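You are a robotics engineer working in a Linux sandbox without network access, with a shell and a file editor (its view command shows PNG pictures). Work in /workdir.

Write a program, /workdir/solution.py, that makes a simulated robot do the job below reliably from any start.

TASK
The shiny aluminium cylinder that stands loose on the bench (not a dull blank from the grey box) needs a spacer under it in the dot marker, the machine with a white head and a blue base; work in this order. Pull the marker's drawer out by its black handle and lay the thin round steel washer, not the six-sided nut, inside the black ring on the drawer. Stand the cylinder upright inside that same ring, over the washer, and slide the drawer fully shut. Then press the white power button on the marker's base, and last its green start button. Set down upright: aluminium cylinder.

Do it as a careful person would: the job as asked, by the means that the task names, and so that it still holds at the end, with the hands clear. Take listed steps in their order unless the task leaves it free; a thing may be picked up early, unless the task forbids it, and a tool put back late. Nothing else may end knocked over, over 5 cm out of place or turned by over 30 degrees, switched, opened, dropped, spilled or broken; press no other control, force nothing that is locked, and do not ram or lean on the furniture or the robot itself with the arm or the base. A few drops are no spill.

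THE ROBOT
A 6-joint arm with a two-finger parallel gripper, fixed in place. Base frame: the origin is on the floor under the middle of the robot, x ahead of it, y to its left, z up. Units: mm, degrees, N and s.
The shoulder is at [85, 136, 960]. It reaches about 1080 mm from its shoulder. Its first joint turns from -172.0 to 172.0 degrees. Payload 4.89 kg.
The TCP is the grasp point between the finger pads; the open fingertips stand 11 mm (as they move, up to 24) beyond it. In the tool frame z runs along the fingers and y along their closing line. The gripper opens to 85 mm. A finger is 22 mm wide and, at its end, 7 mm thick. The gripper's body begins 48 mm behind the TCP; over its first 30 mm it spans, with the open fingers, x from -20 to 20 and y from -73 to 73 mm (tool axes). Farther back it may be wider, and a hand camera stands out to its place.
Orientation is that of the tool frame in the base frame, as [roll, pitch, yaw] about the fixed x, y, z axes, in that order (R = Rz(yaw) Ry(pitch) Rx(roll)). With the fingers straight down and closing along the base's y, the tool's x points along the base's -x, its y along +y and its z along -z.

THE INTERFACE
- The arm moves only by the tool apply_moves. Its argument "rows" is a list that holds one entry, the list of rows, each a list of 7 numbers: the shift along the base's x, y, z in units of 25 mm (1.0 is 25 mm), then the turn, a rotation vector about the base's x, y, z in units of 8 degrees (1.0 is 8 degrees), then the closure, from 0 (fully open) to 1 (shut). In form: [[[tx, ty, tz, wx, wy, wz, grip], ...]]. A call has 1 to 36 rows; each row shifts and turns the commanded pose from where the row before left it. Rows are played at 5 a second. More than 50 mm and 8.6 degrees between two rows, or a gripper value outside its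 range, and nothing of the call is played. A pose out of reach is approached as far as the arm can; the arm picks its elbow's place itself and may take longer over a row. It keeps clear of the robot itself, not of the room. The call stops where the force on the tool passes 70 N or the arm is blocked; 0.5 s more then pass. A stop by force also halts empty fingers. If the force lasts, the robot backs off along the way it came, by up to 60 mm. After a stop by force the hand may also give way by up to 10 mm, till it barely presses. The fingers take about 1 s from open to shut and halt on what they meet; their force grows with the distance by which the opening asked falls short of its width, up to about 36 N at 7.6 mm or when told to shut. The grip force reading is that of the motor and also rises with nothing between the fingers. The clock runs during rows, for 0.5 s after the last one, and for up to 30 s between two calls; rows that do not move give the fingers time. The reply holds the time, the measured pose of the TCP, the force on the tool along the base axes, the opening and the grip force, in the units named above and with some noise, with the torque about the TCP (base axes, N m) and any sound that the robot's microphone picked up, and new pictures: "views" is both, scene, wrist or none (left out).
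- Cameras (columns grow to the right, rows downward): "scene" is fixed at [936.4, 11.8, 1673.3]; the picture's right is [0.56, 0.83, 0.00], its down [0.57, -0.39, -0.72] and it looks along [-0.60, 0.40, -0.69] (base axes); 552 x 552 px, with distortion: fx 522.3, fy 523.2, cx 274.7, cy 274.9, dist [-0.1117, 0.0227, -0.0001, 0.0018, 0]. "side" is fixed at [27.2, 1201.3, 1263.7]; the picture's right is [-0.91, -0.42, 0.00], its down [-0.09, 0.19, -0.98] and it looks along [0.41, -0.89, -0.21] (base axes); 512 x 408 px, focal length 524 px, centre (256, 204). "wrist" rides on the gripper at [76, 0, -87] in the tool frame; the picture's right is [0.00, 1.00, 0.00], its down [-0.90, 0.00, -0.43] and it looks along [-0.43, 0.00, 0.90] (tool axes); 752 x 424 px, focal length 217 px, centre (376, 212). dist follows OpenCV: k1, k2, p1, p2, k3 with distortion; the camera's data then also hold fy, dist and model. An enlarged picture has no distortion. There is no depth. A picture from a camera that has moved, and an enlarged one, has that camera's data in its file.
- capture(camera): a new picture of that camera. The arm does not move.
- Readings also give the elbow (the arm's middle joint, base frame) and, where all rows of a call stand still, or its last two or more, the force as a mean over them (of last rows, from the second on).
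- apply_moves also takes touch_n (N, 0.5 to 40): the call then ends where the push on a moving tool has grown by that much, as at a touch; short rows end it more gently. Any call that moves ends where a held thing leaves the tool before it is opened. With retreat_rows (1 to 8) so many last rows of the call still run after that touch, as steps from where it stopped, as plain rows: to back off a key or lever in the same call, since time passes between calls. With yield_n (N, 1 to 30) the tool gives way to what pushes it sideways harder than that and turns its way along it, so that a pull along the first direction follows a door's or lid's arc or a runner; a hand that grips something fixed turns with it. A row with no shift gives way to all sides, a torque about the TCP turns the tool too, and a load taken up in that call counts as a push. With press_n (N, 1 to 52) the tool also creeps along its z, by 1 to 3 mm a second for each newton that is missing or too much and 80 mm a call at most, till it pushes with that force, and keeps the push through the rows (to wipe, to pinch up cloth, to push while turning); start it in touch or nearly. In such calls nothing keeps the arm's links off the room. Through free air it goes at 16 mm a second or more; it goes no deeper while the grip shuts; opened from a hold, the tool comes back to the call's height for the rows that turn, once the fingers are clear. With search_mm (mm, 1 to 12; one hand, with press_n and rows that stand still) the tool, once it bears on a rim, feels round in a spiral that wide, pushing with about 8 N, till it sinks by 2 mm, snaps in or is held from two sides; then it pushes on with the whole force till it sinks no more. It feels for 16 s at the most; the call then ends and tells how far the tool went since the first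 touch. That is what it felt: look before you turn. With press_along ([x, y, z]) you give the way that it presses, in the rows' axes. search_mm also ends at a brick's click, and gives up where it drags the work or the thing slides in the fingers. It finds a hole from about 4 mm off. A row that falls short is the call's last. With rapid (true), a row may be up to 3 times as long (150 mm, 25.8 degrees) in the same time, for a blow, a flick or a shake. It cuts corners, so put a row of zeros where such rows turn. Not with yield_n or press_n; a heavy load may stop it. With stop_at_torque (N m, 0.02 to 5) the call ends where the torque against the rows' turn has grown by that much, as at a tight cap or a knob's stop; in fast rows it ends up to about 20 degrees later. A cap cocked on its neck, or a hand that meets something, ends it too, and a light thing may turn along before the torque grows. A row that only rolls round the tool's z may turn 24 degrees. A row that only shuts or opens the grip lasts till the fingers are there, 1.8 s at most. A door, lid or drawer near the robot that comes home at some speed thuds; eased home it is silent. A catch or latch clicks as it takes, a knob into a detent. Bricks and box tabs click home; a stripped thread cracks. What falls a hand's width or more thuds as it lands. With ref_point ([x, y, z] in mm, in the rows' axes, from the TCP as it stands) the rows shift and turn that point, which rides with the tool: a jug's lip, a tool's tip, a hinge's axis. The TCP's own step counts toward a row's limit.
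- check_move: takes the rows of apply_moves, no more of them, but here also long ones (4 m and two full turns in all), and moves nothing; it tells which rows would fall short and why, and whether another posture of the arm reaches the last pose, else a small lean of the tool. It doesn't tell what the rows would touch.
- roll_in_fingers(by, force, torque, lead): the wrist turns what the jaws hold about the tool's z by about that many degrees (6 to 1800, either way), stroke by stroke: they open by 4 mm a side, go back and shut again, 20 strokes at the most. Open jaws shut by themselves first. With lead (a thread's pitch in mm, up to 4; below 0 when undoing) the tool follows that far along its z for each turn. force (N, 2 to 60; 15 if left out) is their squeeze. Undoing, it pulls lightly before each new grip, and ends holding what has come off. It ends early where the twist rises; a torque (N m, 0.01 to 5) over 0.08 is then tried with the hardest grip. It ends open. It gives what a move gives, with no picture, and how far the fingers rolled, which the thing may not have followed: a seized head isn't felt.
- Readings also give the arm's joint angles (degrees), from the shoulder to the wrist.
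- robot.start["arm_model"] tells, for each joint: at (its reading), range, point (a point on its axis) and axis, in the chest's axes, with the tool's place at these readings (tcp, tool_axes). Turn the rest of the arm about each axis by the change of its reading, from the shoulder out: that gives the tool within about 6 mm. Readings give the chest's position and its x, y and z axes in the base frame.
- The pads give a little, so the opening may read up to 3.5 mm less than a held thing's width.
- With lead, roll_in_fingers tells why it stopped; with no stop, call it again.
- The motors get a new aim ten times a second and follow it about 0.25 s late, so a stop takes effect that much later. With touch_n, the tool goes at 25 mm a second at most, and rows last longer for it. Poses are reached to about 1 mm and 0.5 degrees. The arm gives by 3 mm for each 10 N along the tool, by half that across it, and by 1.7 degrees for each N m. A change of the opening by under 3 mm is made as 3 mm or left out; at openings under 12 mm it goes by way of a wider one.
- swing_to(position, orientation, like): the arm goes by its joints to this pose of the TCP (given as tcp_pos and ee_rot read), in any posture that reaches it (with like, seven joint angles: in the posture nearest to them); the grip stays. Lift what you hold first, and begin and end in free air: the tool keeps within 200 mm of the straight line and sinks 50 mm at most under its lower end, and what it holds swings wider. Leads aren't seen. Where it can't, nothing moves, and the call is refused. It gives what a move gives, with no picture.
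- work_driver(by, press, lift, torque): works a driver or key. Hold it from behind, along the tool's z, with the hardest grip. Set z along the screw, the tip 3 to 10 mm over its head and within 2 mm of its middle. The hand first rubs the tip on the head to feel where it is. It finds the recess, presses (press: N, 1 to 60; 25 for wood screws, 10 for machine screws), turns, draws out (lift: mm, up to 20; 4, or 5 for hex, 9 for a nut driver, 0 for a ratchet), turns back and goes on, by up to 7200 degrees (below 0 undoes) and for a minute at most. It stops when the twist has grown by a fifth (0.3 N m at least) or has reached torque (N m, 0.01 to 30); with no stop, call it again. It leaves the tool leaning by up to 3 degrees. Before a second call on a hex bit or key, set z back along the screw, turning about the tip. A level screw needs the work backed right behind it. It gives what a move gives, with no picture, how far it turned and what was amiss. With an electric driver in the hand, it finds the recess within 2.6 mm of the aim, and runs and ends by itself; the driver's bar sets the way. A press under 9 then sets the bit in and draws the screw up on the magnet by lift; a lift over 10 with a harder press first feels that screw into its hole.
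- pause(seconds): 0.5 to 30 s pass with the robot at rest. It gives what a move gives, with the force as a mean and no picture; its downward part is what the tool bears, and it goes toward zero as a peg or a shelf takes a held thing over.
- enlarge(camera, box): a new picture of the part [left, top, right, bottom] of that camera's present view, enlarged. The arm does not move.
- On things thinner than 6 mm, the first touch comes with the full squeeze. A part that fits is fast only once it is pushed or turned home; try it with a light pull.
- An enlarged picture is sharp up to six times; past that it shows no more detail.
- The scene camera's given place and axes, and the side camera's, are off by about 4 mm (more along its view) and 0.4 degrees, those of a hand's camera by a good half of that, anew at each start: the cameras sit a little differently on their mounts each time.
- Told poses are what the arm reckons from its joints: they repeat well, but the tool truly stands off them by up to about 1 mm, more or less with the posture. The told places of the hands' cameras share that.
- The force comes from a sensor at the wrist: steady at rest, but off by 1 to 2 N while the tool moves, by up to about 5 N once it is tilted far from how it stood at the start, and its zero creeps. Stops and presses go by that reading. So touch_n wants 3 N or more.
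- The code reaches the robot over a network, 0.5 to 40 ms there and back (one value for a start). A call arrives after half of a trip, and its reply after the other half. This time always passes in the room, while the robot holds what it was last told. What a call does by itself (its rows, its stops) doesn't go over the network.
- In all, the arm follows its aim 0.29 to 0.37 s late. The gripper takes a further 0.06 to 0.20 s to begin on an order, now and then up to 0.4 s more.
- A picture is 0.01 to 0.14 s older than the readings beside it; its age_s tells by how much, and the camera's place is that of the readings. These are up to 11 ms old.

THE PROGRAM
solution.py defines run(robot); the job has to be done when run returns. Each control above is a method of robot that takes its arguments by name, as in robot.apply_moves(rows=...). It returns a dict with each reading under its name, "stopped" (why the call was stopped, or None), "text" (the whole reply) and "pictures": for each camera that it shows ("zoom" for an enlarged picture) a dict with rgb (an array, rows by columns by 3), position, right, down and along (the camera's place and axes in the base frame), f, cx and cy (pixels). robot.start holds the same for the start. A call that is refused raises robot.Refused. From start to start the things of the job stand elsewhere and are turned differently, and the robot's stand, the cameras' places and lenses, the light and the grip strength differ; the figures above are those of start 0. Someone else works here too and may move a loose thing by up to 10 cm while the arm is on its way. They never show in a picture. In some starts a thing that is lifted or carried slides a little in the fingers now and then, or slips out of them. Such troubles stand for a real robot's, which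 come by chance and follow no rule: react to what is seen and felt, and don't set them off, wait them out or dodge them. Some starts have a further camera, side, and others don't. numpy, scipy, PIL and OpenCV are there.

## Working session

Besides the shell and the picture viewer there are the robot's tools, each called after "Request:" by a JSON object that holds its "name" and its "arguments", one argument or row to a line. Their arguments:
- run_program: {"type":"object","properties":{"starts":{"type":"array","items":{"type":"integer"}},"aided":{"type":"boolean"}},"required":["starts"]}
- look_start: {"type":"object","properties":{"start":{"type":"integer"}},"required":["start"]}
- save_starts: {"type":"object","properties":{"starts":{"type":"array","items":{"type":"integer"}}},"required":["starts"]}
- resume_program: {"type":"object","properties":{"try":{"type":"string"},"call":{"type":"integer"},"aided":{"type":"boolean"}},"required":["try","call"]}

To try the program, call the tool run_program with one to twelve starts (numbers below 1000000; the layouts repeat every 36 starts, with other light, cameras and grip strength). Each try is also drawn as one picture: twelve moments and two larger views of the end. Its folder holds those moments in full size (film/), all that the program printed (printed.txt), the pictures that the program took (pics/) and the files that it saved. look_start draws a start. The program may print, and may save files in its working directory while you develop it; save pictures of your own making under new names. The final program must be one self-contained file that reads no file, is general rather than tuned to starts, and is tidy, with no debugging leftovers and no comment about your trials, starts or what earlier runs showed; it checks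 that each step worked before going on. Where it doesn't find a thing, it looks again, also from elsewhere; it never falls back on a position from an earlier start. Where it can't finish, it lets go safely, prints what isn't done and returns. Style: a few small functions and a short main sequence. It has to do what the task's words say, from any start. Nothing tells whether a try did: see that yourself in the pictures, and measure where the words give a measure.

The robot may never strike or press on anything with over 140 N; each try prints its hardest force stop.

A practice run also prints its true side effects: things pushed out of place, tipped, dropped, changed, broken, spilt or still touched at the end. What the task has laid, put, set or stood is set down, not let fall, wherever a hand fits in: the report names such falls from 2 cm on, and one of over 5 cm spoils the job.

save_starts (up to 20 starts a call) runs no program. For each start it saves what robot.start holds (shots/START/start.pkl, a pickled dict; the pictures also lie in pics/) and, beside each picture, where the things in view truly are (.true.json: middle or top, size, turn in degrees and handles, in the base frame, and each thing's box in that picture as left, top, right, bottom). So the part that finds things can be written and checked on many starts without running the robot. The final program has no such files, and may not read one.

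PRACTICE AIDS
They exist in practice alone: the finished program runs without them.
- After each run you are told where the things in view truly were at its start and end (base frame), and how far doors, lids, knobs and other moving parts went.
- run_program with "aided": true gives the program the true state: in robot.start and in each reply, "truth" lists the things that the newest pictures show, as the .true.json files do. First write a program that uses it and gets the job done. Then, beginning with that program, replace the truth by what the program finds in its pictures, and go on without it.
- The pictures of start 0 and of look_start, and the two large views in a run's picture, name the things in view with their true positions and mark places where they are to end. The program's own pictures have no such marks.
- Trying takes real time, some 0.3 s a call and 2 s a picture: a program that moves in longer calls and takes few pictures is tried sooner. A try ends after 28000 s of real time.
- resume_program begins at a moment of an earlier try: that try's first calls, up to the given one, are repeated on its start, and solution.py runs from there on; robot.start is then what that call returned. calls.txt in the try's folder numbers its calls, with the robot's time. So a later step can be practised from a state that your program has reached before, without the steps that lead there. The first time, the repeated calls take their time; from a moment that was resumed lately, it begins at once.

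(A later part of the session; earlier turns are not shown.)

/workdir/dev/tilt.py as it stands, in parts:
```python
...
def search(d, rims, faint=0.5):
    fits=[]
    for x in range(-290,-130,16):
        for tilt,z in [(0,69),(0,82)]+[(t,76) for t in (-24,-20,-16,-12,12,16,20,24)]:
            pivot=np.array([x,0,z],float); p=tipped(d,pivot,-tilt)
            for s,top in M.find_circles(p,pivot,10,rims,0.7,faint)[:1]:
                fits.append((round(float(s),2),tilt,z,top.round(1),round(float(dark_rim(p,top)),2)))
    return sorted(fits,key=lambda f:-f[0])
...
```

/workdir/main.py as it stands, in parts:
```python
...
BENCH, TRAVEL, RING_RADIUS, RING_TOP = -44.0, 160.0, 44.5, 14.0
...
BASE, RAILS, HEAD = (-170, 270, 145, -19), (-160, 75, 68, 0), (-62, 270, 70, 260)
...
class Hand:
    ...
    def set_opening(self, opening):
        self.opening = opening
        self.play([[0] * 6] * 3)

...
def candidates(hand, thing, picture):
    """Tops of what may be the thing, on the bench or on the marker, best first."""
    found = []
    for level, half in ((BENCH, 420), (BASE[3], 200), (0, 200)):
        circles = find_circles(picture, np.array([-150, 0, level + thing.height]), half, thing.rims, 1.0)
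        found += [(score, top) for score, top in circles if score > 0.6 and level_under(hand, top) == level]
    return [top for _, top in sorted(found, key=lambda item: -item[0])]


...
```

Request:
{"name": "run_program", "arguments": {
  "starts": [5,8,13,16],
  "aided": true
}}

```text
start 5: the program ran to its end; ended at 432 s after 302 calls; force stops 0; side effects: none; picture: runs/024_start5/film.png
truly, at the start (base frame, mm): marker drawer middle [530.0, 629.0, 939.0], slid to 0.0 (shut 0.0, open 160.0); washer middle [575.0, 365.0, 901.0], turned 169.0 degrees; marker nest top [566.0, 665.0, 944.0], turned 45.0 degrees; turned aluminium part middle [260.0, 624.0, 934.0], turned -140.0 degrees; marker power button middle [400.0, 654.0, 935.0], slid to -0.0 (shut 0.0, open 4.0); marker start button middle [555.0, 498.0, 935.0], slid to -0.0 (shut 0.0, open 4.0); bench scale tare button middle [699.0, 183.0, 919.0], slid to -0.0 (shut 0.0, open 2.0)
truly, at the end (base frame, mm): marker drawer middle [530.0, 629.0, 939.0], slid to 0.0 (shut 0.0, open 160.0); washer middle [564.0, 662.0, 945.0], turned 169.0 degrees; marker nest top [566.0, 665.0, 944.0], turned 45.0 degrees; turned aluminium part middle [566.0, 665.0, 981.0], turned -135.0 degrees; marker power button middle [400.0, 654.0, 935.0], slid to -0.0 (shut 0.0, open 4.0); marker start button middle [555.0, 498.0, 935.0], slid to -0.0 (shut 0.0, open 4.0); nut middle [701.0, 488.0, 904.0], turned 45.0 degrees; bench scale middle [721.0, 283.0, 909.0], turned -45.0 degrees; left side bench drawer middle [617.0, 411.0, 777.0], slid to 0.0 (shut 0.0, open 425.0); raw aluminium blank middle [890.0, 501.0, 938.0], turned 169.0 degrees; bench scale tare button middle [699.0, 183.0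, 919.0], slid to -0.0 (shut 0.0, open 2.0); raw aluminium blank middle [955.0, 566.0, 938.0], turned -160.0 degrees; raw aluminium blank middle [958.0, 434.0, 938.0], turned 107.0 degrees
truly, parts that move: marker drawer slides from 0 (shut) to 160 (open) mm: 0 at the start, 0 to 160 on the way, 0 at the end; marker power button slides from 0 (shut) to 4 (open) mm: -0 at the start, -0 to -0 on the way, -0 at the end; marker start button slides from 0 (shut) to 4 (open) mm: -0 at the start, -0 to -0 on the way, -0 at the end; bench scale tare button slides from 0 (shut) to 2 (open) mm: -0 at the start, -0 to -0 on the way, -0 at the end; left side bench drawer slides from 0 (shut) to 425 (open) mm: 0 at the start, 0 to 0 on the way, 0 at the end; marking stylus slides from 0 (shut) to 24 (open) mm: -0 at the start, -0 to 15.5 on the way, -0 at the end
dropping at [-207.6    0.4   74.2]
dropping at [-206.1   -0.3   73.6]
dropping at [-199.9    0.3   73. ]
Done.

start 8: the program ran to its end; ended at 419 s after 294 calls; force stops 0; side effects: none; picture: runs/024_start8/film.png
truly, at the start (base frame, mm): marker drawer middle [636.0, 664.0, 939.0], slid to 0.0 (shut 0.0, open 160.0); washer middle [508.0, 394.0, 901.0], turned -7.0 degrees; marker nest top [672.0, 700.0, 944.0], turned 45.0 degrees; turned aluminium part middle [364.0, 568.0, 934.0], turned 130.0 degrees; marker power button middle [506.0, 689.0, 935.0], slid to -0.0 (shut 0.0, open 4.0); marker start button middle [661.0, 534.0, 935.0], slid to -0.0 (shut 0.0, open 4.0)
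truly, at the end (base frame, mm): marker drawer middle [636.0, 664.0, 939.0], slid to 0.0 (shut 0.0, open 160.0); washer middle [671.0, 700.0, 945.0], turned -8.0 degrees; marker nest top [672.0, 700.0, 944.0], turned 45.0 degrees; turned aluminium part middle [671.0, 700.0, 981.0], turned 129.0 degrees; marker power button middle [506.0, 689.0, 935.0], slid to -0.0 (shut 0.0, open 4.0); marker start button middle [661.0, 534.0, 935.0], slid to -0.0 (shut 0.0, open 4.0); marking stylus middle [672.0, 700.0, 1052.0], slid to -0.0 (shut 0.0, open 24.0); nut middle [718.0, 435.0, 904.0], turned 45.0 degrees; bench scale middle [827.0, 318.0, 909.0], turned -45.0 degrees; raw aluminium blank middle [996.0, 536.0, 938.0], turned 169.0 degrees; bench scale tare button middle [805.0, 218.0, 919.0], slid to -0.0 (shut 0.0, open 2.0); raw aluminium blank middle [1064.0, 469.0, 938.0], turned 107.0 degrees
truly, parts that move: marker drawer slides from 0 (shut) to 160 (open) mm: 0 at the start, 0 to 160 on the way, 0 at the end; marker power button slides from 0 (shut) to 4 (open) mm: -0 at the start, -0 to -0 on the way, -0 at the end; marker start button slides from 0 (shut) to 4 (open) mm: -0 at the start, -0 to -0 on the way, -0 at the end; marking stylus slides from 0 (shut) to 24 (open) mm: -0 at the start, -0 to 15.5 on the way, -0 at the end; bench scale tare button slides from 0 (shut) to 2 (open) mm: -0 at the start, -0 to -0 on the way, -0 at the end; left side bench drawer slides from 0 (shut) to 425 (open) mm: 0 at the start, 0 to 0 on the way, 0 at the end
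dropping at [-219.9    0.5   73.2]
dropping at [-195.7    0.5   73.1]
dropping at [-182.     0.5   73.2]
Done.

start 13: the program ran to its end; ended at 204 s after 179 calls; force stops 0; side effects: part tipped; picture: runs/024_start13/film.png
truly, at the start (base frame, mm): marker drawer middle [601.0, 629.0, 939.0], slid to 0.0 (shut 0.0, open 160.0); washer middle [595.0, 271.0, 901.0], turned -133.0 degrees; marker nest top [637.0, 665.0, 944.0], turned 45.0 degrees; turned aluminium part middle [315.0, 675.0, 934.0], turned 45.0 degrees; marker power button middle [470.0, 654.0, 935.0], slid to -0.0 (shut 0.0, open 4.0); marker start button middle [626.0, 498.0, 935.0], slid to -0.0 (shut 0.0, open 4.0)
truly, at the end (base frame, mm): marker drawer middle [488.0, 516.0, 939.0], slid to 159.7 (shut 0.0, open 160.0); washer middle [522.0, 550.0, 945.0], turned -135.0 degrees; marker nest top [524.0, 552.0, 944.0], turned 45.0 degrees; turned aluminium part middle [420.0, 510.0, 976.0], turned 46.0 degrees; marker power button middle [470.0, 654.0, 935.0], slid to -0.0 (shut 0.0, open 4.0); marker start button middle [626.0, 498.0, 935.0], slid to -0.0 (shut 0.0, open 4.0); marking stylus middle [637.0, 665.0, 1052.0], slid to -0.0 (shut 0.0, open 24.0); nut middle [682.0, 449.0, 904.0], turned 45.0 degrees; left side bench drawer middle [688.0, 411.0, 777.0], slid to 0.0 (shut 0.0, open 425.0); bench scale middle [792.0, 283.0, 909.0], turned -45.0 degrees; bench scale tare button middle [770.0, 183.0, 919.0], slid to -0.0 (shut 0.0, open 2.0)
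truly, parts that move: marker drawer slides from 0 (shut) to 160 (open) mm: 0 at the start, 0 to 160 on the way, 159.7 at the end; marker power button slides from 0 (shut) to 4 (open) mm: -0 at the start, -0 to -0 on the way, -0 at the end; marker start button slides from 0 (shut) to 4 (open) mm: -0 at the start, -0 to -0 on the way, -0 at the end; marking stylus slides from 0 (shut) to 24 (open) mm: -0 at the start, -0 to -0 on the way, -0 at the end; left side bench drawer slides from 0 (shut) to 425 (open) mm: 0 at the start, 0 to 0 on the way, 0 at the end; bench scale tare button slides from 0 (shut) to 2 (open) mm: -0 at the start, -0 to -0 on the way, -0 at the end
dropping at [-258.2   11.    88.1]
Stopped because the cylinder could not be found and picked up. Not done: stand the cylinder on it; shut the drawer; press the power button; press the start button

start 16: the program ran to its end; ended at 420 s after 289 calls; force stops 0; side effects: none; picture: runs/024_start16/film.png
truly, at the start (base frame, mm): marker drawer middle [636.0, 594.0, 939.0], slid to 0.0 (shut 0.0, open 160.0); washer middle [640.0, 249.0, 901.0], turned -147.0 degrees; marker nest top [672.0, 629.0, 944.0], turned 45.0 degrees; turned aluminium part middle [297.0, 570.0, 934.0], turned 130.0 degrees; marker power button middle [506.0, 619.0, 935.0], slid to -0.0 (shut 0.0, open 4.0); marker start button middle [661.0, 463.0, 935.0], slid to -0.0 (shut 0.0, open 4.0)
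truly, at the end (base frame, mm): marker drawer middle [636.0, 594.0, 939.0], slid to 0.0 (shut 0.0, open 160.0); washer middle [670.0, 628.0, 945.0], turned -148.0 degrees; marker nest top [672.0, 629.0, 944.0], turned 45.0 degrees; turned aluminium part middle [672.0, 631.0, 981.0], turned 129.0 degrees; marker power button middle [506.0, 619.0, 935.0], slid to -0.0 (shut 0.0, open 4.0); marker start button middle [661.0, 463.0, 935.0], slid to -0.0 (shut 0.0, open 4.0); marking stylus middle [672.0, 629.0, 1052.0], slid to -0.0 (shut 0.0, open 24.0); nut middle [764.0, 410.0, 904.0], turned 45.0 degrees; bench scale middle [827.0, 247.0, 909.0], turned -45.0 degrees; raw aluminium blank middle [996.0, 466.0, 938.0], turned 169.0 degrees; bench scale tare button middle [805.0, 148.0, 919.0], slid to -0.0 (shut 0.0, open 2.0); raw aluminium blank middle [1061.0, 531.0, 938.0], turned -160.0 degrees; raw aluminium blank middle [1064.0, 399.0, 938.0], turned 107.0 degrees
truly, parts that move: marker drawer slides from 0 (shut) to 160 (open) mm: 0 at the start, 0 to 160 on the way, 0 at the end; marker power button slides from 0 (shut) to 4 (open) mm: -0 at the start, -0 to -0 on the way, -0 at the end; marker start button slides from 0 (shut) to 4 (open) mm: -0 at the start, -0 to -0 on the way, -0 at the end; marking stylus slides from 0 (shut) to 24 (open) mm: -0 at the start, -0 to 15.5 on the way, -0 at the end; bench scale tare button slides from 0 (shut) to 2 (open) mm: -0 at the start, -0 to -0 on the way, -0 at the end; left side bench drawer slides from 0 (shut) to 425 (open) mm: 0 at the start, 0 to 0 on the way, 0 at the end
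dropping at [-219.5    0.6   73. ]
dropping at [-196.1   -0.2   73.1]
dropping at [-181.5    0.6   74.1]
Done.
```

```bash
cd /workdir && python dev/s.py runs/024_start13; grep -n "" runs/024_start13/log.txt | sed -n '125,215p' | cut -c1-230
```

```text
== runs/024_start13 179 calls dropping at [-258.2   11.    88.1]
Stopped because the cylinder could not be found and picked up. Not done: stand the cylinder on it; shut the drawer; press the power button; press the start button cpu 5.074364227 mount [-0.2  0.5 -0.8 -0.3 -0.1  0. ]
    94 stand_cylinder>fetch>carry t133 [-260.2  102.4   28.8] | turned [-262.7, 102.3, -10.5] tilt 0 rel [-2.5, -0.1, -39.3]
    96 stand_cylinder>fetch>carry t136 [-258.2   11.    88.1] h0 l0 F [-1.9, 0.7, 9.6] op 4.1  stopped in row 4: the held thing left the tool; the commanded pose is now the measured one
    96 stand_cylinder>fetch>carry t136 [-258.2   11.    88.1] | turned [-261.8, 43.6, 32.5] tilt 91 rel [-3.6, 32.7, -55.6]
    97 stand_cylinder>fetch>carry>let_go>set_opening t139 [-258.2   10.3   88. ] | turned [-261.8, 43.6, 31.5] tilt 90 rel [-3.6, 33.3, -56.5]
    pinches 7 lookouts 30 releases 2 drags 0 slid 0    end: {'washer': [-161.3, 0.0, 0.5], 'turned': [-261.8, 43.6, 31.5]}
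125:81 stand_cylinder>fetch>sightings>reaches check every row is in reach
126:82 stand_cylinder>fetch>sightings>travel t119 [-259.9  233.7   99. ] h0 l0 F [0.0, 0.3, 0.0] op 84.7  
127:83 stand_cylinder>fetch>sightings>look capture
128:   = best_circle [-220.4  234.2   24. ] score 0.90
129:   = confirm [-220.4  234.2   24. ] 
130:84 stand_cylinder>fetch>grasp>choose_grasp>reaches check every row is in reach
131:   = choose_grasp (0, 0) 
132:85 stand_cylinder>fetch>grasp t120 [-260.3  233.5   84.3] h0 l0 F [-0.9, -0.2, 0.4] op 84.7  
133:86 stand_cylinder>fetch>grasp t121 [-220.8  234.4   58.9] h0 l0 F [-0.1, -0.9, 0.2] op 84.7  
134:87 stand_cylinder>fetch>grasp>look capture
135:   = best_circle [-220.5  234.2   24. ] score 0.94
136:88 stand_cylinder>fetch>grasp t122 [-219.7  233.9   58.8] h0 l0 F [-0.1, -0.2, 0.5] op 84.7  
137:89 stand_cylinder>fetch>grasp t126 [-220.9  234.6    4.5] h0 l0 F [0.1, -0.5, 0.3] op 84.7  
138:90 stand_cylinder>fetch>grasp>set_opening t127 [-220.9  234.6    4.8] h0 l0 F [-0.4, 0.3, 0.5] op 64.4  
139:91 stand_cylinder>fetch>carry t128 [-221.1  234.6   27. ] h0 l0 F [0.0, -0.6, -6.1] op 64.4  
140:      TRUE turned aluminium part [-219.9  234.6   11.5] tilt 1  rel [  1.2   0.1 -15.5]
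141:92 stand_cylinder>fetch>carry t129 [-221.3  234.6   26.1] h0 l0 F [-0.4, -0.5, -5.9] op 64.4  
142:      TRUE turned aluminium part [-219.9  234.6   10.5] tilt 1  rel [  1.4   0.  -15.6]
143:93 stand_cylinder>fetch>carry t130 [-220.2  234.4   27.1] h0 l0 F [-0.5, 0.2, -5.8] op 64.4  
144:      TRUE turned aluminium part [-218.5  234.6   11.5] tilt 1  rel [  1.7   0.3 -15.6]
145:94 stand_cylinder>fetch>carry t133 [-260.2  102.4   28.8] h0 l0 F [-0.6, 1.8, 0.0] op 64.8  
146:      TRUE turned aluminium part [-262.7  102.3  -10.5] tilt 0  rel [ -2.5  -0.1 -39.3]
147:95 stand_cylinder>fetch>carry t134 [-260.3  101.9   70.4] h0 l0 F [0.1, -1.0, -6.1] op 64.8  
148:      TRUE turned aluminium part [-263.4  101.6   30.5] tilt 1  rel [ -3.1  -0.3 -39.9]
149:96 stand_cylinder>fetch>carry t136 [-258.2   11.    88.1] h0 l0 F [-1.9, 0.7, 9.6] op 4.1  stopped in row 4: the held thing left the tool; the commanded pose is now the measured one
150:      TRUE turned aluminium part [-261.8   43.6   32.5] tilt 91  rel [ -3.6  32.7 -55.6]
151:97 stand_cylinder>fetch>carry>let_go>set_opening t139 [-258.2   10.3   88. ] h0 l0 F [-0.3, -0.3, -0.1] op 84.7  
152:      TRUE turned aluminium part [-261.8   43.6   31.5] tilt 90  rel [ -3.6  33.3 -56.5]
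153:98 stand_cylinder>fetch>carry>let_go t140 [-258.6    9.1  141.6] h0 l0 F [-0.6, -0.3, -0.8] op 84.7  
154:99 stand_cylinder>seat_or_clear>slide_drawer>look_at_handle>travel t144 [-359.9   -0.1  125. ] h90 l0 F [-0.3, -0.2, -0.4] op 30.3  
155:100 stand_cylinder>seat_or_clear>slide_drawer>look_at_handle>travel t145 [-359.1   -0.2   70.8] h90 l0 F [-0.4, -0.1, 0.5] op 30.3  
156:101 stand_cylinder>seat_or_clear>slide_drawer>look_at_handle>look capture
157:   = drawer_travel 159.25 
158:102 stand_cylinder>seat_or_clear>cylinder_on_drawer>travel t146 [-359.7   -0.1  125.6] h90 l0 F [-0.4, -0.3, -0.5] op 85.1  
159:103 stand_cylinder>seat_or_clear>cylinder_on_drawer>travel t150 [-185.     0.9  149.3] h0 l0 F [-0.6, -0.5, 0.1] op 85.1  
160:104 stand_cylinder>seat_or_clear>cylinder_on_drawer>look capture
161:   = best_circle [-160.    -0.4   14. ] score 0.94
162:   = best_circle None score 0.00
163:   = best_circle None score 0.32
164:105 stand_cylinder>lay_washer>washer_on_drawer>travel t151 [-159.5   -0.2  125. ] h0 l0 F [-0.1, -0.5, 0.1] op 85.1  
165:106 stand_cylinder>lay_washer>washer_on_drawer>travel t152 [-160.4   -0.2   95.2] h0 l0 F [0.0, -0.4, 0.4] op 85.1  
166:107 stand_cylinder>lay_washer>washer_on_drawer>look capture
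167:108 stand_cylinder>lay_washer>washer_on_drawer>zoom enlarge
168:   = best_circle [-160.1   -0.1    2.5] score 0.59
169:109 stand_cylinder>fetch>sightings>travel t153 [-160.4   -0.1  124.5] h0 l0 F [-0.4, -0.5, -0.2] op 85.1  
170:110 stand_cylinder>fetch>sightings>travel t155 [-229.7  170.9  170. ] h0 l0 F [0.3, -0.2, 0.1] op 85.1  
171:111 stand_cylinder>fetch>sightings>look capture
172:   = candidates [array([-189.1,   34.3,   68. ]), array([-189.3,   39.9,   68. ]), array([-195.4,   42.7,   68. ])] 
173:112 stand_cylinder>fetch>sightings>reaches check every row is in reach
174:113 stand_cylinder>fetch>sightings>travel t157 [-229.2   33.3  143.8] h0 l0 F [0.0, -0.7, 0.5] op 85.1  
175:114 stand_cylinder>fetch>sightings>look capture
176:   = best_circle None score 0.65
177:   = confirm None 
178:115 stand_cylinder>fetch>sightings>reaches check every row is in reach
179:116 stand_cylinder>fetch>sightings>travel t158 [-229.7   39.9  142.5] h0 l0 F [0.0, -0.1, 0.2] op 85.1  
180:117 stand_cylinder>fetch>sightings>look capture
181:   = best_circle None score 0.48
182:   = confirm None 
183:118 stand_cylinder>fetch>sightings>travel t160 [-149.9  260.5  200. ] h0 l0 F [-0.3, -0.4, 0.0] op 85.1  
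184:119 stand_cylinder>fetch>sightings>look capture
185:   = candidates [array([-168.9,   52.3,   68. ]), array([-176.5,   52.5,   68. ])] 
186:120 stand_cylinder>fetch>sightings>reaches check every row is in reach
187:121 stand_cylinder>fetch>sightings>travel t162 [-208.9   51.9  143. ] h0 l0 F [0.2, 0.2, 0.5] op 85.1  
188:122 stand_cylinder>fetch>sightings>look capture
189:   = best_circle None score 0.24
190:   = confirm None 
191:123 stand_cylinder>fetch>sightings>reaches check every row is in reach
192:124 stand_cylinder>fetch>sightings>travel t164 [-216.4   52.1  143.3] h0 l0 F [-0.1, 0.3, -0.4] op 85.1  
193:125 stand_cylinder>fetch>sightings>look capture
194:   = best_circle None score 0.25
195:   = confirm None 
196:126 stand_cylinder>fetch>sightings>travel t165 [-230.1    0.1  249.6] h0 l0 F [0.0, -0.2, 0.1] op 85.1  
197:127 stand_cylinder>fetch>sightings>look capture
198:   = candidates [array([-192. ,   -0.4,   68. ]), array([-179.4,    0.1,   68. ])] 
199:128 stand_cylinder>fetch>sightings>reaches check every row is in reach
200:129 stand_cylinder>fetch>sightings>travel t167 [-232.2   -0.1  143.8] h0 l0 F [-0.4, -0.2, 0.6] op 85.1  
201:130 stand_cylinder>fetch>sightings>look capture
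202:   = best_circle None score 0.66
203:   = confirm None 
204:131 stand_cylinder>fetch>sightings>reaches check every row is in reach
205:132 stand_cylinder>fetch>sightings>travel t168 [-219.5   -0.   142.5] h0 l0 F [-0.2, -0.4, 0.0] op 85.1  
206:133 stand_cylinder>fetch>sightings>look capture
207:   = best_circle None score 0.66
208:   = confirm None 
209:134 stand_cylinder>fetch>sightings>travel t170 [-329.9  120.2  150.6] h0 l0 F [1.2, -0.2, 0.2] op 85.1  
210:135 stand_cylinder>fetch>sightings>look capture
211:   = candidates [] 
212:136 stand_cylinder>fetch>sightings>travel t173 [-230.1 -170.2  169. ] h0 l0 F [-0.6, -0.4, -0.4] op 85.1  
213:137 stand_cylinder>fetch>sightings>look capture
214:   = candidates [array([-196.2,  -42.9,   68. ]), array([-189.4,  -33.9,   68. ]), array([-201.7,  -45.8,   68. ])] 
215:138 stand_cylinder>fetch>sightings>reaches check every row is in reach
```

View /workdir/runs/024_start13/film.png

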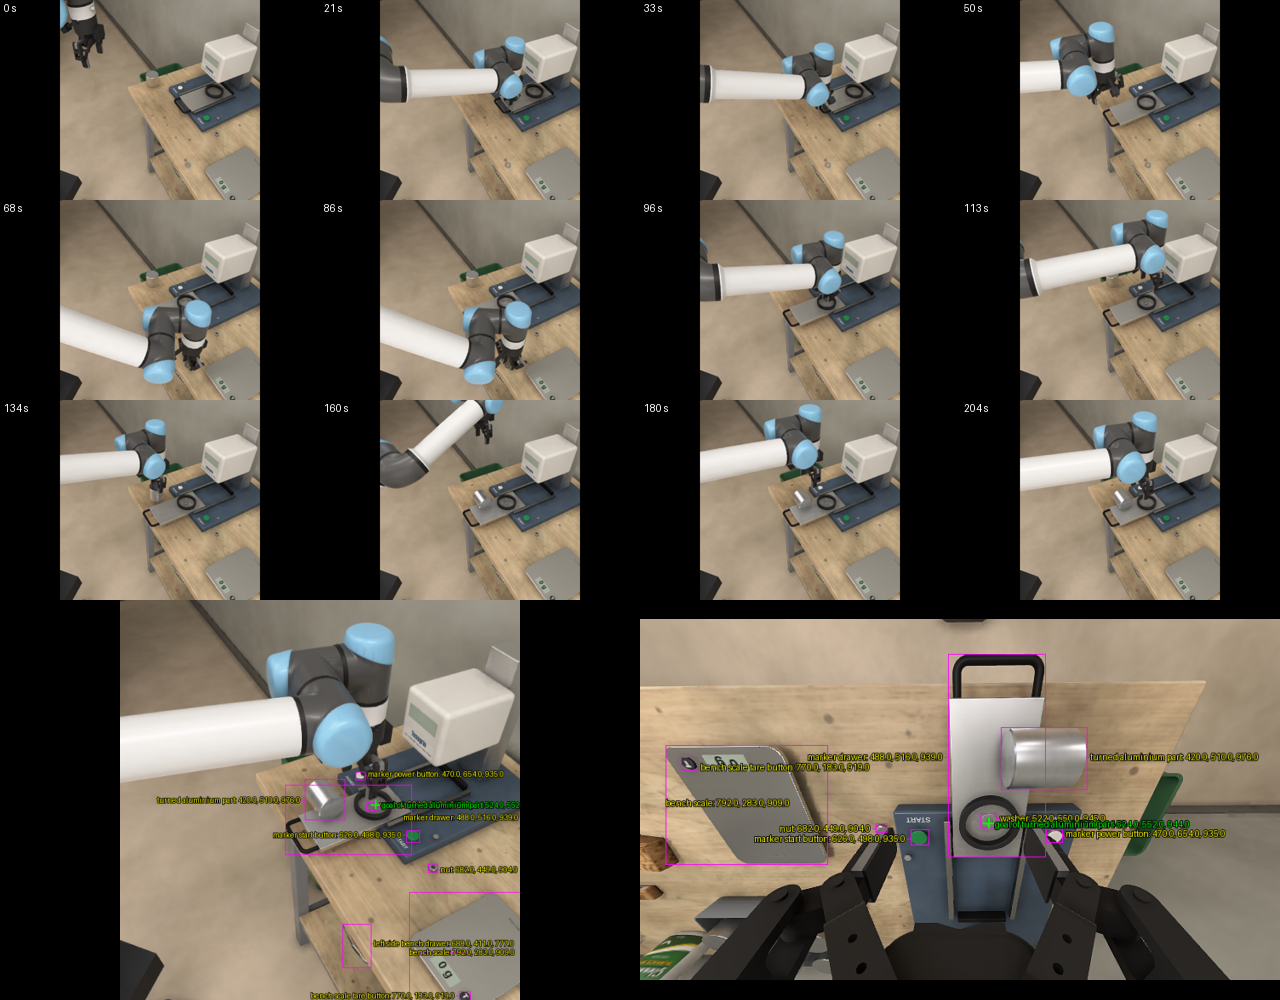

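```bash
cd /workdir && python - <<'EOF'
import re, glob
n=0
for d in sorted(glob.glob("runs/0[012]*_start*")):
    try: L=open(d+"/log.txt").read().splitlines()
    except: continue
    cur=""; last=None; carries=0
    for l in L:
        if re.match(r"\d+ ",l):
            cur=l
            if re.search(r"grasp>set_opening.* op 6[3-6]",l): carries+=1; last=None
        m=re.match(r"\s+TRUE turned aluminium part \[(.*?)\] tilt (\S+) .*rel \[(.*?)\]",l)
        if m and "carry" in cur and not re.search("let_go|sightings|grasp",cur):
            p=[float(v) for v in m[1].split()]; rel=[float(v) for v in m[3].split()]
            prev = last if last is not None else -15.3
            if abs(rel[2]-prev)>2.5: print(d[5:], re.sub(r"\S*>","",cur)[:120], "| pos",p,"tilt",m[2],"rel",rel,"prev",prev)
            last=rel[2]
    n+=carries
print(n,"cylinder grasps")
EOF
```

```text
020_start7 112 carry t149 [-260.    -0.4   73.9] h-60 l0 F [0.3, -0.1, -5.6] op 64.9   | pos [-260.0, -1.2, 54.0] tilt 0 rel [0.0, -0.8, -19.9] prev -17.0
021_start11 135 carry t190 [-259.8  102.1   73.6] h0 l0 F [0.1, 0.3, -0.7] op 46.4  stopped in row 3: the held thing left the tool;  | pos [-259.1, 102.0, -10.4] tilt 0 rel [0.7, -0.1, -84.0] prev -15.6
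021_start11 159 carry t219 [-260.7  102.2   73. ] h-75 l0 F [-0.4, 0.1, 0.2] op 30.8  stopped in row 3: the held thing left the tool | pos [-241.4, 108.4, -10.4] tilt 0 rel [19.3, 6.2, -83.4] prev -14.6
021_start4 85 carry t120 [-260.2  102.4   73.5] h0 l0 F [0.5, -1.0, -0.2] op 50.8  stopped in row 3: the held thing left the tool;  | pos [-260.5, 101.4, -11.2] tilt 0 rel [-0.3, -1.0, -84.7] prev -17.1
021_start4 111 carry t152 [-259.9    0.4   74.6] h-75 l0 F [0.2, -0.7, -6.8] op 64.4   | pos [-260.4, -0.4, 50.8] tilt 0 rel [-0.5, -0.8, -23.8] prev -17.4
023_start4 92 carry t124 [-260.8  102.3   73.1] h0 l0 F [0.6, -0.8, -6.6] op 64.4   | pos [-260.3, 101.7, 54.1] tilt 0 rel [0.5, -0.6, -19.0] prev -16.4
023_start4 215 carry t308 [-159.5    0.5   72.8] h0 l0 F [1.0, -0.6, -5.6] op 64.8   | pos [-159.2, 0.6, 54.1] tilt 0 rel [0.4, 0.1, -18.6] prev -16.0
024_start13 94 carry t133 [-260.2  102.4   28.8] h0 l0 F [-0.6, 1.8, 0.0] op 64.8   | pos [-262.7, 102.3, -10.5] tilt 0 rel [-2.5, -0.1, -39.3] prev -15.6
024_start13 96 carry t136 [-258.2   11.    88.1] h0 l0 F [-1.9, 0.7, 9.6] op 4.1  stopped in row 4: the held thing left the tool; th | pos [-261.8, 43.6, 32.5] tilt 91 rel [-3.6, 32.7, -55.6] prev -39.9
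73 cylinder grasps
```

```bash
cd /workdir && python - <<'EOF'
s = open("main.py").read()
def rep(a, b):
    global s
    assert s.count(a) == 1, (s.count(a), a)
    s = s.replace(a, b)
rep("((BENCH, 420), (BASE[3], 200), (0, 200))", "((BENCH, 420), (BASE[3], 200))")
rep('on the bench or on the marker, best first."""', 'on the bench or on the marker\'s base, best first."""')
open("main.py", "w").write(s)
EOF
cp main.py dev/main_v6.py; cat main.py dev/footer.py > solution.py
```

```text
(no output)
```

Request:
{"name": "run_program", "arguments": {
  "starts": [13,36,37,39,42,45,46,51],
  "aided": true
}}

```text
start 13: the program ran to its end; ended at 333 s after 240 calls; force stops 0; side effects: none; picture: runs/025_start13/film.png
truly, at the start (base frame, mm): marker drawer middle [601.0, 629.0, 939.0], slid to 0.0 (shut 0.0, open 160.0); washer middle [595.0, 271.0, 901.0], turned -133.0 degrees; marker nest top [637.0, 665.0, 944.0], turned 45.0 degrees; turned aluminium part middle [315.0, 675.0, 934.0], turned 45.0 degrees; marker power button middle [470.0, 654.0, 935.0], slid to -0.0 (shut 0.0, open 4.0); marker start button middle [626.0, 498.0, 935.0], slid to -0.0 (shut 0.0, open 4.0)
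truly, at the end (base frame, mm): marker drawer middle [601.0, 629.0, 939.0], slid to 0.0 (shut 0.0, open 160.0); washer middle [637.0, 663.0, 945.0], turned -114.0 degrees; marker nest top [637.0, 665.0, 944.0], turned 45.0 degrees; turned aluminium part middle [636.0, 665.0, 981.0], turned 45.0 degrees; marker power button middle [470.0, 654.0, 935.0], slid to -0.0 (shut 0.0, open 4.0); marker start button middle [626.0, 498.0, 935.0], slid to -0.0 (shut 0.0, open 4.0); marking stylus middle [637.0, 665.0, 1052.0], slid to -0.0 (shut 0.0, open 24.0); nut middle [682.0, 449.0, 904.0], turned 45.0 degrees; bench scale middle [792.0, 283.0, 909.0], turned -45.0 degrees; left side bench drawer middle [688.0, 411.0, 777.0], slid to 0.0 (shut 0.0, open 425.0); raw aluminium blank middle [961.0, 501.0, 938.0], turned 169.0 degrees; bench scale tare button middle [770.0, 183.0, 919.0], slid to -0.0 (shut 0.0, open 2.0); raw aluminium blank middle [1028.0, 434.0, 938.0], turned 107.0 degrees
truly, parts that move: marker drawer slides from 0 (shut) to 160 (open) mm: 0 at the start, 0 to 160 on the way, 0 at the end; marker power button slides from 0 (shut) to 4 (open) mm: -0 at the start, -0 to -0 on the way, -0 at the end; marker start button slides from 0 (shut) to 4 (open) mm: -0 at the start, -0 to -0 on the way, -0 at the end; marking stylus slides from 0 (shut) to 24 (open) mm: -0 at the start, -0 to 15.5 on the way, -0 at the end; left side bench drawer slides from 0 (shut) to 425 (open) mm: 0 at the start, 0 to 0 on the way, 0 at the end; bench scale tare button slides from 0 (shut) to 2 (open) mm: -0 at the start, -0 to -0 on the way, -0 at the end
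Done.

start 36: the program ran to its end; ended at 192 s after 134 calls; force stops 0; side effects: none; picture: runs/025_start36/film.png
truly, at the start (base frame, mm): marker drawer middle [566.0, 594.0, 939.0], slid to 0.0 (shut 0.0, open 160.0); washer middle [593.0, 309.0, 901.0], turned 61.0 degrees; marker nest top [601.0, 629.0, 944.0], turned 45.0 degrees; turned aluminium part middle [243.0, 621.0, 934.0], turned 131.0 degrees; marker power button middle [435.0, 619.0, 935.0], slid to -0.0 (shut 0.0, open 4.0); marker start button middle [591.0, 463.0, 935.0], slid to -0.0 (shut 0.0, open 4.0); nut middle [628.0, 345.0, 904.0], turned 45.0 degrees; marking stylus middle [601.0, 629.0, 1052.0], slid to -0.0 (shut 0.0, open 24.0)
truly, at the end (base frame, mm): marker drawer middle [566.0, 594.0, 939.0], slid to 0.0 (shut 0.0, open 160.0); washer middle [600.0, 628.0, 945.0], turned 60.0 degrees; marker nest top [601.0, 629.0, 944.0], turned 45.0 degrees; turned aluminium part middle [602.0, 630.0, 981.0], turned 131.0 degrees; marker power button middle [435.0, 619.0, 935.0], slid to -0.0 (shut 0.0, open 4.0); marker start button middle [591.0, 463.0, 935.0], slid to -0.0 (shut 0.0, open 4.0); marking stylus middle [601.0, 629.0, 1052.0], slid to -0.0 (shut 0.0, open 24.0); nut middle [628.0, 345.0, 904.0], turned 45.0 degrees; bench scale middle [757.0, 247.0, 909.0], turned -45.0 degrees; left side bench drawer middle [653.0, 375.0, 777.0], slid to 0.0 (shut 0.0, open 425.0); raw aluminium blank middle [926.0, 466.0, 938.0], turned 169.0 degrees; bench scale tare button middle [735.0, 148.0, 919.0], slid to -0.0 (shut 0.0, open 2.0); raw aluminium blank middle [991.0, 531.0, 938.0], turned -160.0 degrees; raw aluminium blank middle [993.0, 399.0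, 938.0], turned 107.0 degrees
truly, parts that move: marker drawer slides from 0 (shut) to 160 (open) mm: 0 at the start, 0 to 160 on the way, 0 at the end; marker power button slides from 0 (shut) to 4 (open) mm: -0 at the start, -0 to -0 on the way, -0 at the end; marker start button slides from 0 (shut) to 4 (open) mm: -0 at the start, -0 to -0 on the way, -0 at the end; marking stylus slides from 0 (shut) to 24 (open) mm: -0 at the start, -0 to 15.5 on the way, -0 at the end; left side bench drawer slides from 0 (shut) to 425 (open) mm: 0 at the start, 0 to 0 on the way, 0 at the end; bench scale tare button slides from 0 (shut) to 2 (open) mm: -0 at the start, -0 to -0 on the way, -0 at the end
Done.

start 37: the program ran to its end; ended at 219 s after 149 calls; force stops 0; side effects: none; picture: runs/025_start37/film.png
truly, at the start (base frame, mm): marker drawer middle [601.0, 629.0, 939.0], slid to 0.0 (shut 0.0, open 160.0); washer middle [597.0, 280.0, 901.0], turned 25.0 degrees; marker nest top [637.0, 665.0, 944.0], turned 45.0 degrees; turned aluminium part middle [328.0, 621.0, 934.0], turned 140.0 degrees; marker power button middle [470.0, 654.0, 935.0], slid to -0.0 (shut 0.0, open 4.0); marker start button middle [626.0, 498.0, 935.0], slid to -0.0 (shut 0.0, open 4.0)
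truly, at the end (base frame, mm): marker drawer middle [601.0, 629.0, 939.0], slid to 0.0 (shut 0.0, open 160.0); washer middle [636.0, 663.0, 945.0], turned 25.0 degrees; marker nest top [637.0, 665.0, 944.0], turned 45.0 degrees; turned aluminium part middle [637.0, 665.0, 981.0], turned 139.0 degrees; marker power button middle [470.0, 654.0, 935.0], slid to -0.0 (shut 0.0, open 4.0); marker start button middle [626.0, 498.0, 935.0], slid to -0.0 (shut 0.0, open 4.0); nut middle [738.0, 393.0, 904.0], turned 45.0 degrees; bench scale middle [792.0, 283.0, 909.0], turned -45.0 degrees; raw aluminium blank middle [961.0, 501.0, 938.0], turned 169.0 degrees; bench scale tare button middle [770.0, 183.0, 919.0], slid to -0.0 (shut 0.0, open 2.0); raw aluminium blank middle [1028.0, 434.0, 938.0], turned 107.0 degrees
truly, parts that move: marker drawer slides from 0 (shut) to 160 (open) mm: 0 at the start, 0 to 160 on the way, 0 at the end; marker power button slides from 0 (shut) to 4 (open) mm: -0 at the start, -0 to -0 on the way, -0 at the end; marker start button slides from 0 (shut) to 4 (open) mm: -0 at the start, -0 to -0 on the way, -0 at the end; bench scale tare button slides from 0 (shut) to 2 (open) mm: -0 at the start, -0 to -0 on the way, -0 at the end; marking stylus slides from 0 (shut) to 24 (open) mm: -0 at the start, -0 to -0 on the way, -0 at the end; left side bench drawer slides from 0 (shut) to 425 (open) mm: 0 at the start, 0 to 0 on the way, 0 at the end
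Done.

start 39: the program ran to its end; ended at 198 s after 134 calls; force stops 0; side effects: none; picture: runs/025_start39/film.png
truly, at the start (base frame, mm): marker drawer middle [636.0, 594.0, 939.0], slid to 0.0 (shut 0.0, open 160.0); washer middle [645.0, 233.0, 901.0], turned 89.0 degrees; marker nest top [672.0, 629.0, 944.0], turned 45.0 degrees; turned aluminium part middle [411.0, 558.0, 934.0], turned 41.0 degrees; marker power button middle [506.0, 619.0, 935.0], slid to -0.0 (shut 0.0, open 4.0); marker start button middle [661.0, 463.0, 935.0], slid to -0.0 (shut 0.0, open 4.0)
truly, at the end (base frame, mm): marker drawer middle [636.0, 594.0, 939.0], slid to 0.0 (shut 0.0, open 160.0); washer middle [671.0, 628.0, 945.0], turned 90.0 degrees; marker nest top [672.0, 629.0, 944.0], turned 45.0 degrees; turned aluminium part middle [673.0, 629.0, 981.0], turned 41.0 degrees; marker power button middle [506.0, 619.0, 935.0], slid to -0.0 (shut 0.0, open 4.0); marker start button middle [661.0, 463.0, 935.0], slid to -0.0 (shut 0.0, open 4.0); nut middle [714.0, 418.0, 904.0], turned 45.0 degrees; bench scale middle [827.0, 247.0, 909.0], turned -45.0 degrees; left side bench drawer middle [723.0, 375.0, 777.0], slid to 0.0 (shut 0.0, open 425.0); raw aluminium blank middle [996.0, 466.0, 938.0], turned 169.0 degrees; bench scale tare button middle [805.0, 148.0, 919.0], slid to -0.0 (shut 0.0, open 2.0); raw aluminium blank middle [1061.0, 531.0, 938.0], turned -160.0 degrees; raw aluminium blank middle [1064.0, 399.0, 938.0], turned 107.0 degrees
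truly, parts that move: marker drawer slides from 0 (shut) to 160 (open) mm: 0 at the start, 0 to 160 on the way, 0 at the end; marker power button slides from 0 (shut) to 4 (open) mm: -0 at the start, -0 to -0 on the way, -0 at the end; marker start button slides from 0 (shut) to 4 (open) mm: -0 at the start, -0 to -0 on the way, -0 at the end; left side bench drawer slides from 0 (shut) to 425 (open) mm: 0 at the start, 0 to 0 on the way, 0 at the end; bench scale tare button slides from 0 (shut) to 2 (open) mm: -0 at the start, -0 to -0 on the way, -0 at the end; marking stylus slides from 0 (shut) to 24 (open) mm: -0 at the start, -0 to -0 on the way, -0 at the end
Done.

start 42: the program ran to its end; ended at 214 s after 140 calls; force stops 0; side effects: none; picture: runs/025_start42/film.png
truly, at the start (base frame, mm): marker drawer middle [601.0, 629.0, 939.0], slid to 0.0 (shut 0.0, open 160.0); washer middle [627.0, 291.0, 901.0], turned 3.0 degrees; marker nest top [637.0, 665.0, 944.0], turned 45.0 degrees; turned aluminium part middle [388.0, 551.0, 934.0], turned -134.0 degrees; marker power button middle [470.0, 654.0, 935.0], slid to -0.0 (shut 0.0, open 4.0); marker start button middle [626.0, 498.0, 935.0], slid to -0.0 (shut 0.0, open 4.0); bench scale tare button middle [770.0, 183.0, 919.0], slid to -0.0 (shut 0.0, open 2.0); bench scale middle [792.0, 283.0, 909.0], turned -45.0 degrees
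truly, at the end (base frame, mm): marker drawer middle [601.0, 629.0, 939.0], slid to 0.0 (shut 0.0, open 160.0); washer middle [635.0, 664.0, 945.0], turned 3.0 degrees; marker nest top [637.0, 665.0, 944.0], turned 45.0 degrees; turned aluminium part middle [636.0, 665.0, 981.0], turned -135.0 degrees; marker power button middle [470.0, 654.0, 935.0], slid to -0.0 (shut 0.0, open 4.0); marker start button middle [626.0, 498.0, 935.0], slid to -0.0 (shut 0.0, open 4.0); marking stylus middle [637.0, 665.0, 1052.0], slid to -0.0 (shut 0.0, open 24.0); nut middle [758.0, 475.0, 904.0], turned 45.0 degrees; bench scale middle [792.0, 283.0, 909.0], turned -45.0 degrees; raw aluminium blank middle [961.0, 501.0, 938.0], turned 169.0 degrees; bench scale tare button middle [770.0, 183.0, 919.0], slid to -0.0 (shut 0.0, open 2.0); raw aluminium blank middle [1026.0, 566.0, 938.0], turned -160.0 degrees; raw aluminium blank middle [1028.0, 434.0, 938.0], turned 107.0 degrees
truly, parts that move: marker drawer slides from 0 (shut) to 160 (open) mm: 0 at the start, 0 to 160 on the way, 0 at the end; marker power button slides from 0 (shut) to 4 (open) mm: -0 at the start, -0 to -0 on the way, -0 at the end; marker start button slides from 0 (shut) to 4 (open) mm: -0 at the start, -0 to -0 on the way, -0 at the end; bench scale tare button slides from 0 (shut) to 2 (open) mm: -0 at the start, -0 to -0 on the way, -0 at the end; marking stylus slides from 0 (shut) to 24 (open) mm: -0 at the start, -0 to 15.5 on the way, -0 at the end
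Done.

start 45: the program ran to its end; ended at 204 s after 141 calls; force stops 0; side effects: none; picture: runs/025_start45/film.png
truly, at the start (base frame, mm): marker drawer middle [601.0, 629.0, 939.0], slid to 0.0 (shut 0.0, open 160.0); washer middle [591.0, 426.0, 901.0], turned -172.0 degrees; marker nest top [637.0, 665.0, 944.0], turned 45.0 degrees; turned aluminium part middle [398.0, 769.0, 934.0], turned 43.0 degrees; marker power button middle [470.0, 654.0, 935.0], slid to -0.0 (shut 0.0, open 4.0); marker start button middle [626.0, 498.0, 935.0], slid to -0.0 (shut 0.0, open 4.0)
truly, at the end (base frame, mm): marker drawer middle [601.0, 629.0, 939.0], slid to 0.0 (shut 0.0, open 160.0); washer middle [636.0, 664.0, 945.0], turned -173.0 degrees; marker nest top [637.0, 665.0, 944.0], turned 45.0 degrees; turned aluminium part middle [636.0, 665.0, 981.0], turned 43.0 degrees; marker power button middle [470.0, 654.0, 935.0], slid to -0.0 (shut 0.0, open 4.0); marker start button middle [626.0, 498.0, 935.0], slid to -0.0 (shut 0.0, open 4.0); marking stylus middle [637.0, 665.0, 1052.0], slid to -0.0 (shut 0.0, open 24.0); nut middle [760.0, 476.0, 904.0], turned 45.0 degrees; bench scale middle [792.0, 283.0, 909.0], turned -45.0 degrees; raw aluminium blank middle [961.0, 501.0, 938.0], turned 169.0 degrees; bench scale tare button middle [770.0, 183.0, 919.0], slid to -0.0 (shut 0.0, open 2.0); raw aluminium blank middle [1028.0, 434.0, 938.0], turned 107.0 degrees
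truly, parts that move: marker drawer slides from 0 (shut) to 160 (open) mm: 0 at the start, 0 to 160 on the way, 0 at the end; marker power button slides from 0 (shut) to 4 (open) mm: -0 at the start, -0 to -0 on the way, -0 at the end; marker start button slides from 0 (shut) to 4 (open) mm: -0 at the start, -0 to -0 on the way, -0 at the end; marking stylus slides from 0 (shut) to 24 (open) mm: -0 at the start, -0 to 15.5 on the way, -0 at the end; bench scale tare button slides from 0 (shut) to 2 (open) mm: -0 at the start, -0 to -0 on the way, -0 at the end
Done.

start 46: the program ran to its end; ended at 214 s after 146 calls; force stops 0; side effects: none; picture: runs/025_start46/film.png
truly, at the start (base frame, mm): marker drawer middle [601.0, 558.0, 939.0], slid to 0.0 (shut 0.0, open 160.0); washer middle [685.0, 282.0, 901.0], turned 58.0 degrees; marker nest top [637.0, 594.0, 944.0], turned 45.0 degrees; turned aluminium part middle [339.0, 647.0, 934.0], turned -139.0 degrees; marker power button middle [470.0, 583.0, 935.0], slid to -0.0 (shut 0.0, open 4.0); marker start button middle [626.0, 428.0, 935.0], slid to -0.0 (shut 0.0, open 4.0)
truly, at the end (base frame, mm): marker drawer middle [601.0, 558.0, 939.0], slid to 0.0 (shut 0.0, open 160.0); washer middle [636.0, 593.0, 945.0], turned 58.0 degrees; marker nest top [637.0, 594.0, 944.0], turned 45.0 degrees; turned aluminium part middle [636.0, 593.0, 981.0], turned -139.0 degrees; marker power button middle [470.0, 583.0, 935.0], slid to -0.0 (shut 0.0, open 4.0); marker start button middle [626.0, 428.0, 935.0], slid to -0.0 (shut 0.0, open 4.0); nut middle [735.0, 381.0, 904.0], turned 45.0 degrees; bench scale middle [792.0, 212.0, 909.0], turned -45.0 degrees; left side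 bench drawer middle [688.0, 340.0, 777.0], slid to 0.0 (shut 0.0, open 425.0); raw aluminium blank middle [961.0, 430.0, 938.0], turned 169.0 degrees; bench scale tare button middle [770.0, 112.0, 919.0], slid to -0.0 (shut 0.0, open 2.0); raw aluminium blank middle [1026.0, 495.0, 938.0], turned -160.0 degrees; raw aluminium blank middle [1028.0, 363.0, 938.0], turned 107.0 degrees
truly, parts that move: marker drawer slides from 0 (shut) to 160 (open) mm: 0 at the start, 0 to 160 on the way, 0 at the end; marker power button slides from 0 (shut) to 4 (open) mm: -0 at the start, -0 to -0 on the way, -0 at the end; marker start button slides from 0 (shut) to 4 (open) mm: -0 at the start, -0 to -0 on the way, -0 at the end; left side bench drawer slides from 0 (shut) to 425 (open) mm: 0 at the start, 0 to 0 on the way, 0 at the end; bench scale tare button slides from 0 (shut) to 2 (open) mm: -0 at the start, -0 to -0 on the way, -0 at the end; marking stylus slides from 0 (shut) to 24 (open) mm: -0 at the start, -0 to 15.5 on the way, -0 at the end
Done.

start 51: the program ran to its end; ended at 214 s after 145 calls; force stops 0; side effects: none; picture: runs/025_start51/film.png
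truly, at the start (base frame, mm): marker drawer middle [601.0, 629.0, 939.0], slid to 0.0 (shut 0.0, open 160.0); washer middle [622.0, 231.0, 901.0], turned -15.0 degrees; marker nest top [636.0, 665.0, 944.0], turned 45.0 degrees; turned aluminium part middle [337.0, 678.0, 934.0], turned -137.0 degrees; marker power button middle [470.0, 654.0, 935.0], slid to -0.0 (shut 0.0, open 4.0); marker start button middle [626.0, 499.0, 935.0], slid to -0.0 (shut 0.0, open 4.0); bench scale tare button middle [770.0, 183.0, 919.0], slid to -0.0 (shut 0.0, open 2.0)
truly, at the end (base frame, mm): marker drawer middle [601.0, 629.0, 939.0], slid to 0.0 (shut 0.0, open 160.0); washer middle [636.0, 663.0, 945.0], turned -15.0 degrees; marker nest top [636.0, 665.0, 944.0], turned 45.0 degrees; turned aluminium part middle [637.0, 665.0, 981.0], turned -137.0 degrees; marker power button middle [470.0, 654.0, 935.0], slid to -0.0 (shut 0.0, open 4.0); marker start button middle [626.0, 499.0, 935.0], slid to -0.0 (shut 0.0, open 4.0); nut middle [660.0, 378.0, 904.0], turned 45.0 degrees; bench scale middle [792.0, 283.0, 909.0], turned -45.0 degrees; left side bench drawer middle [688.0, 411.0, 777.0], slid to 0.0 (shut 0.0, open 425.0); raw aluminium blank middle [961.0, 501.0, 938.0], turned 169.0 degrees; bench scale tare button middle [770.0, 183.0, 919.0], slid to -0.0 (shut 0.0, open 2.0); raw aluminium blank middle [1028.0, 434.0, 938.0], turned 107.0 degrees
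truly, parts that move: marker drawer slides from 0 (shut) to 160 (open) mm: 0 at the start, 0 to 160 on the way, 0 at the end; marker power button slides from 0 (shut) to 4 (open) mm: -0 at the start, -0 to -0 on the way, -0 at the end; marker start button slides from 0 (shut) to 4 (open) mm: -0 at the start, -0 to -0 on the way, -0 at the end; bench scale tare button slides from 0 (shut) to 2 (open) mm: -0 at the start, -0 to -0 on the way, -0 at the end; marking stylus slides from 0 (shut) to 24 (open) mm: -0 at the start, -0 to 15.5 on the way, -0 at the end; left side bench drawer slides from 0 (shut) to 425 (open) mm: 0 at the start, 0 to 0 on the way, 0 at the end
Done.
```

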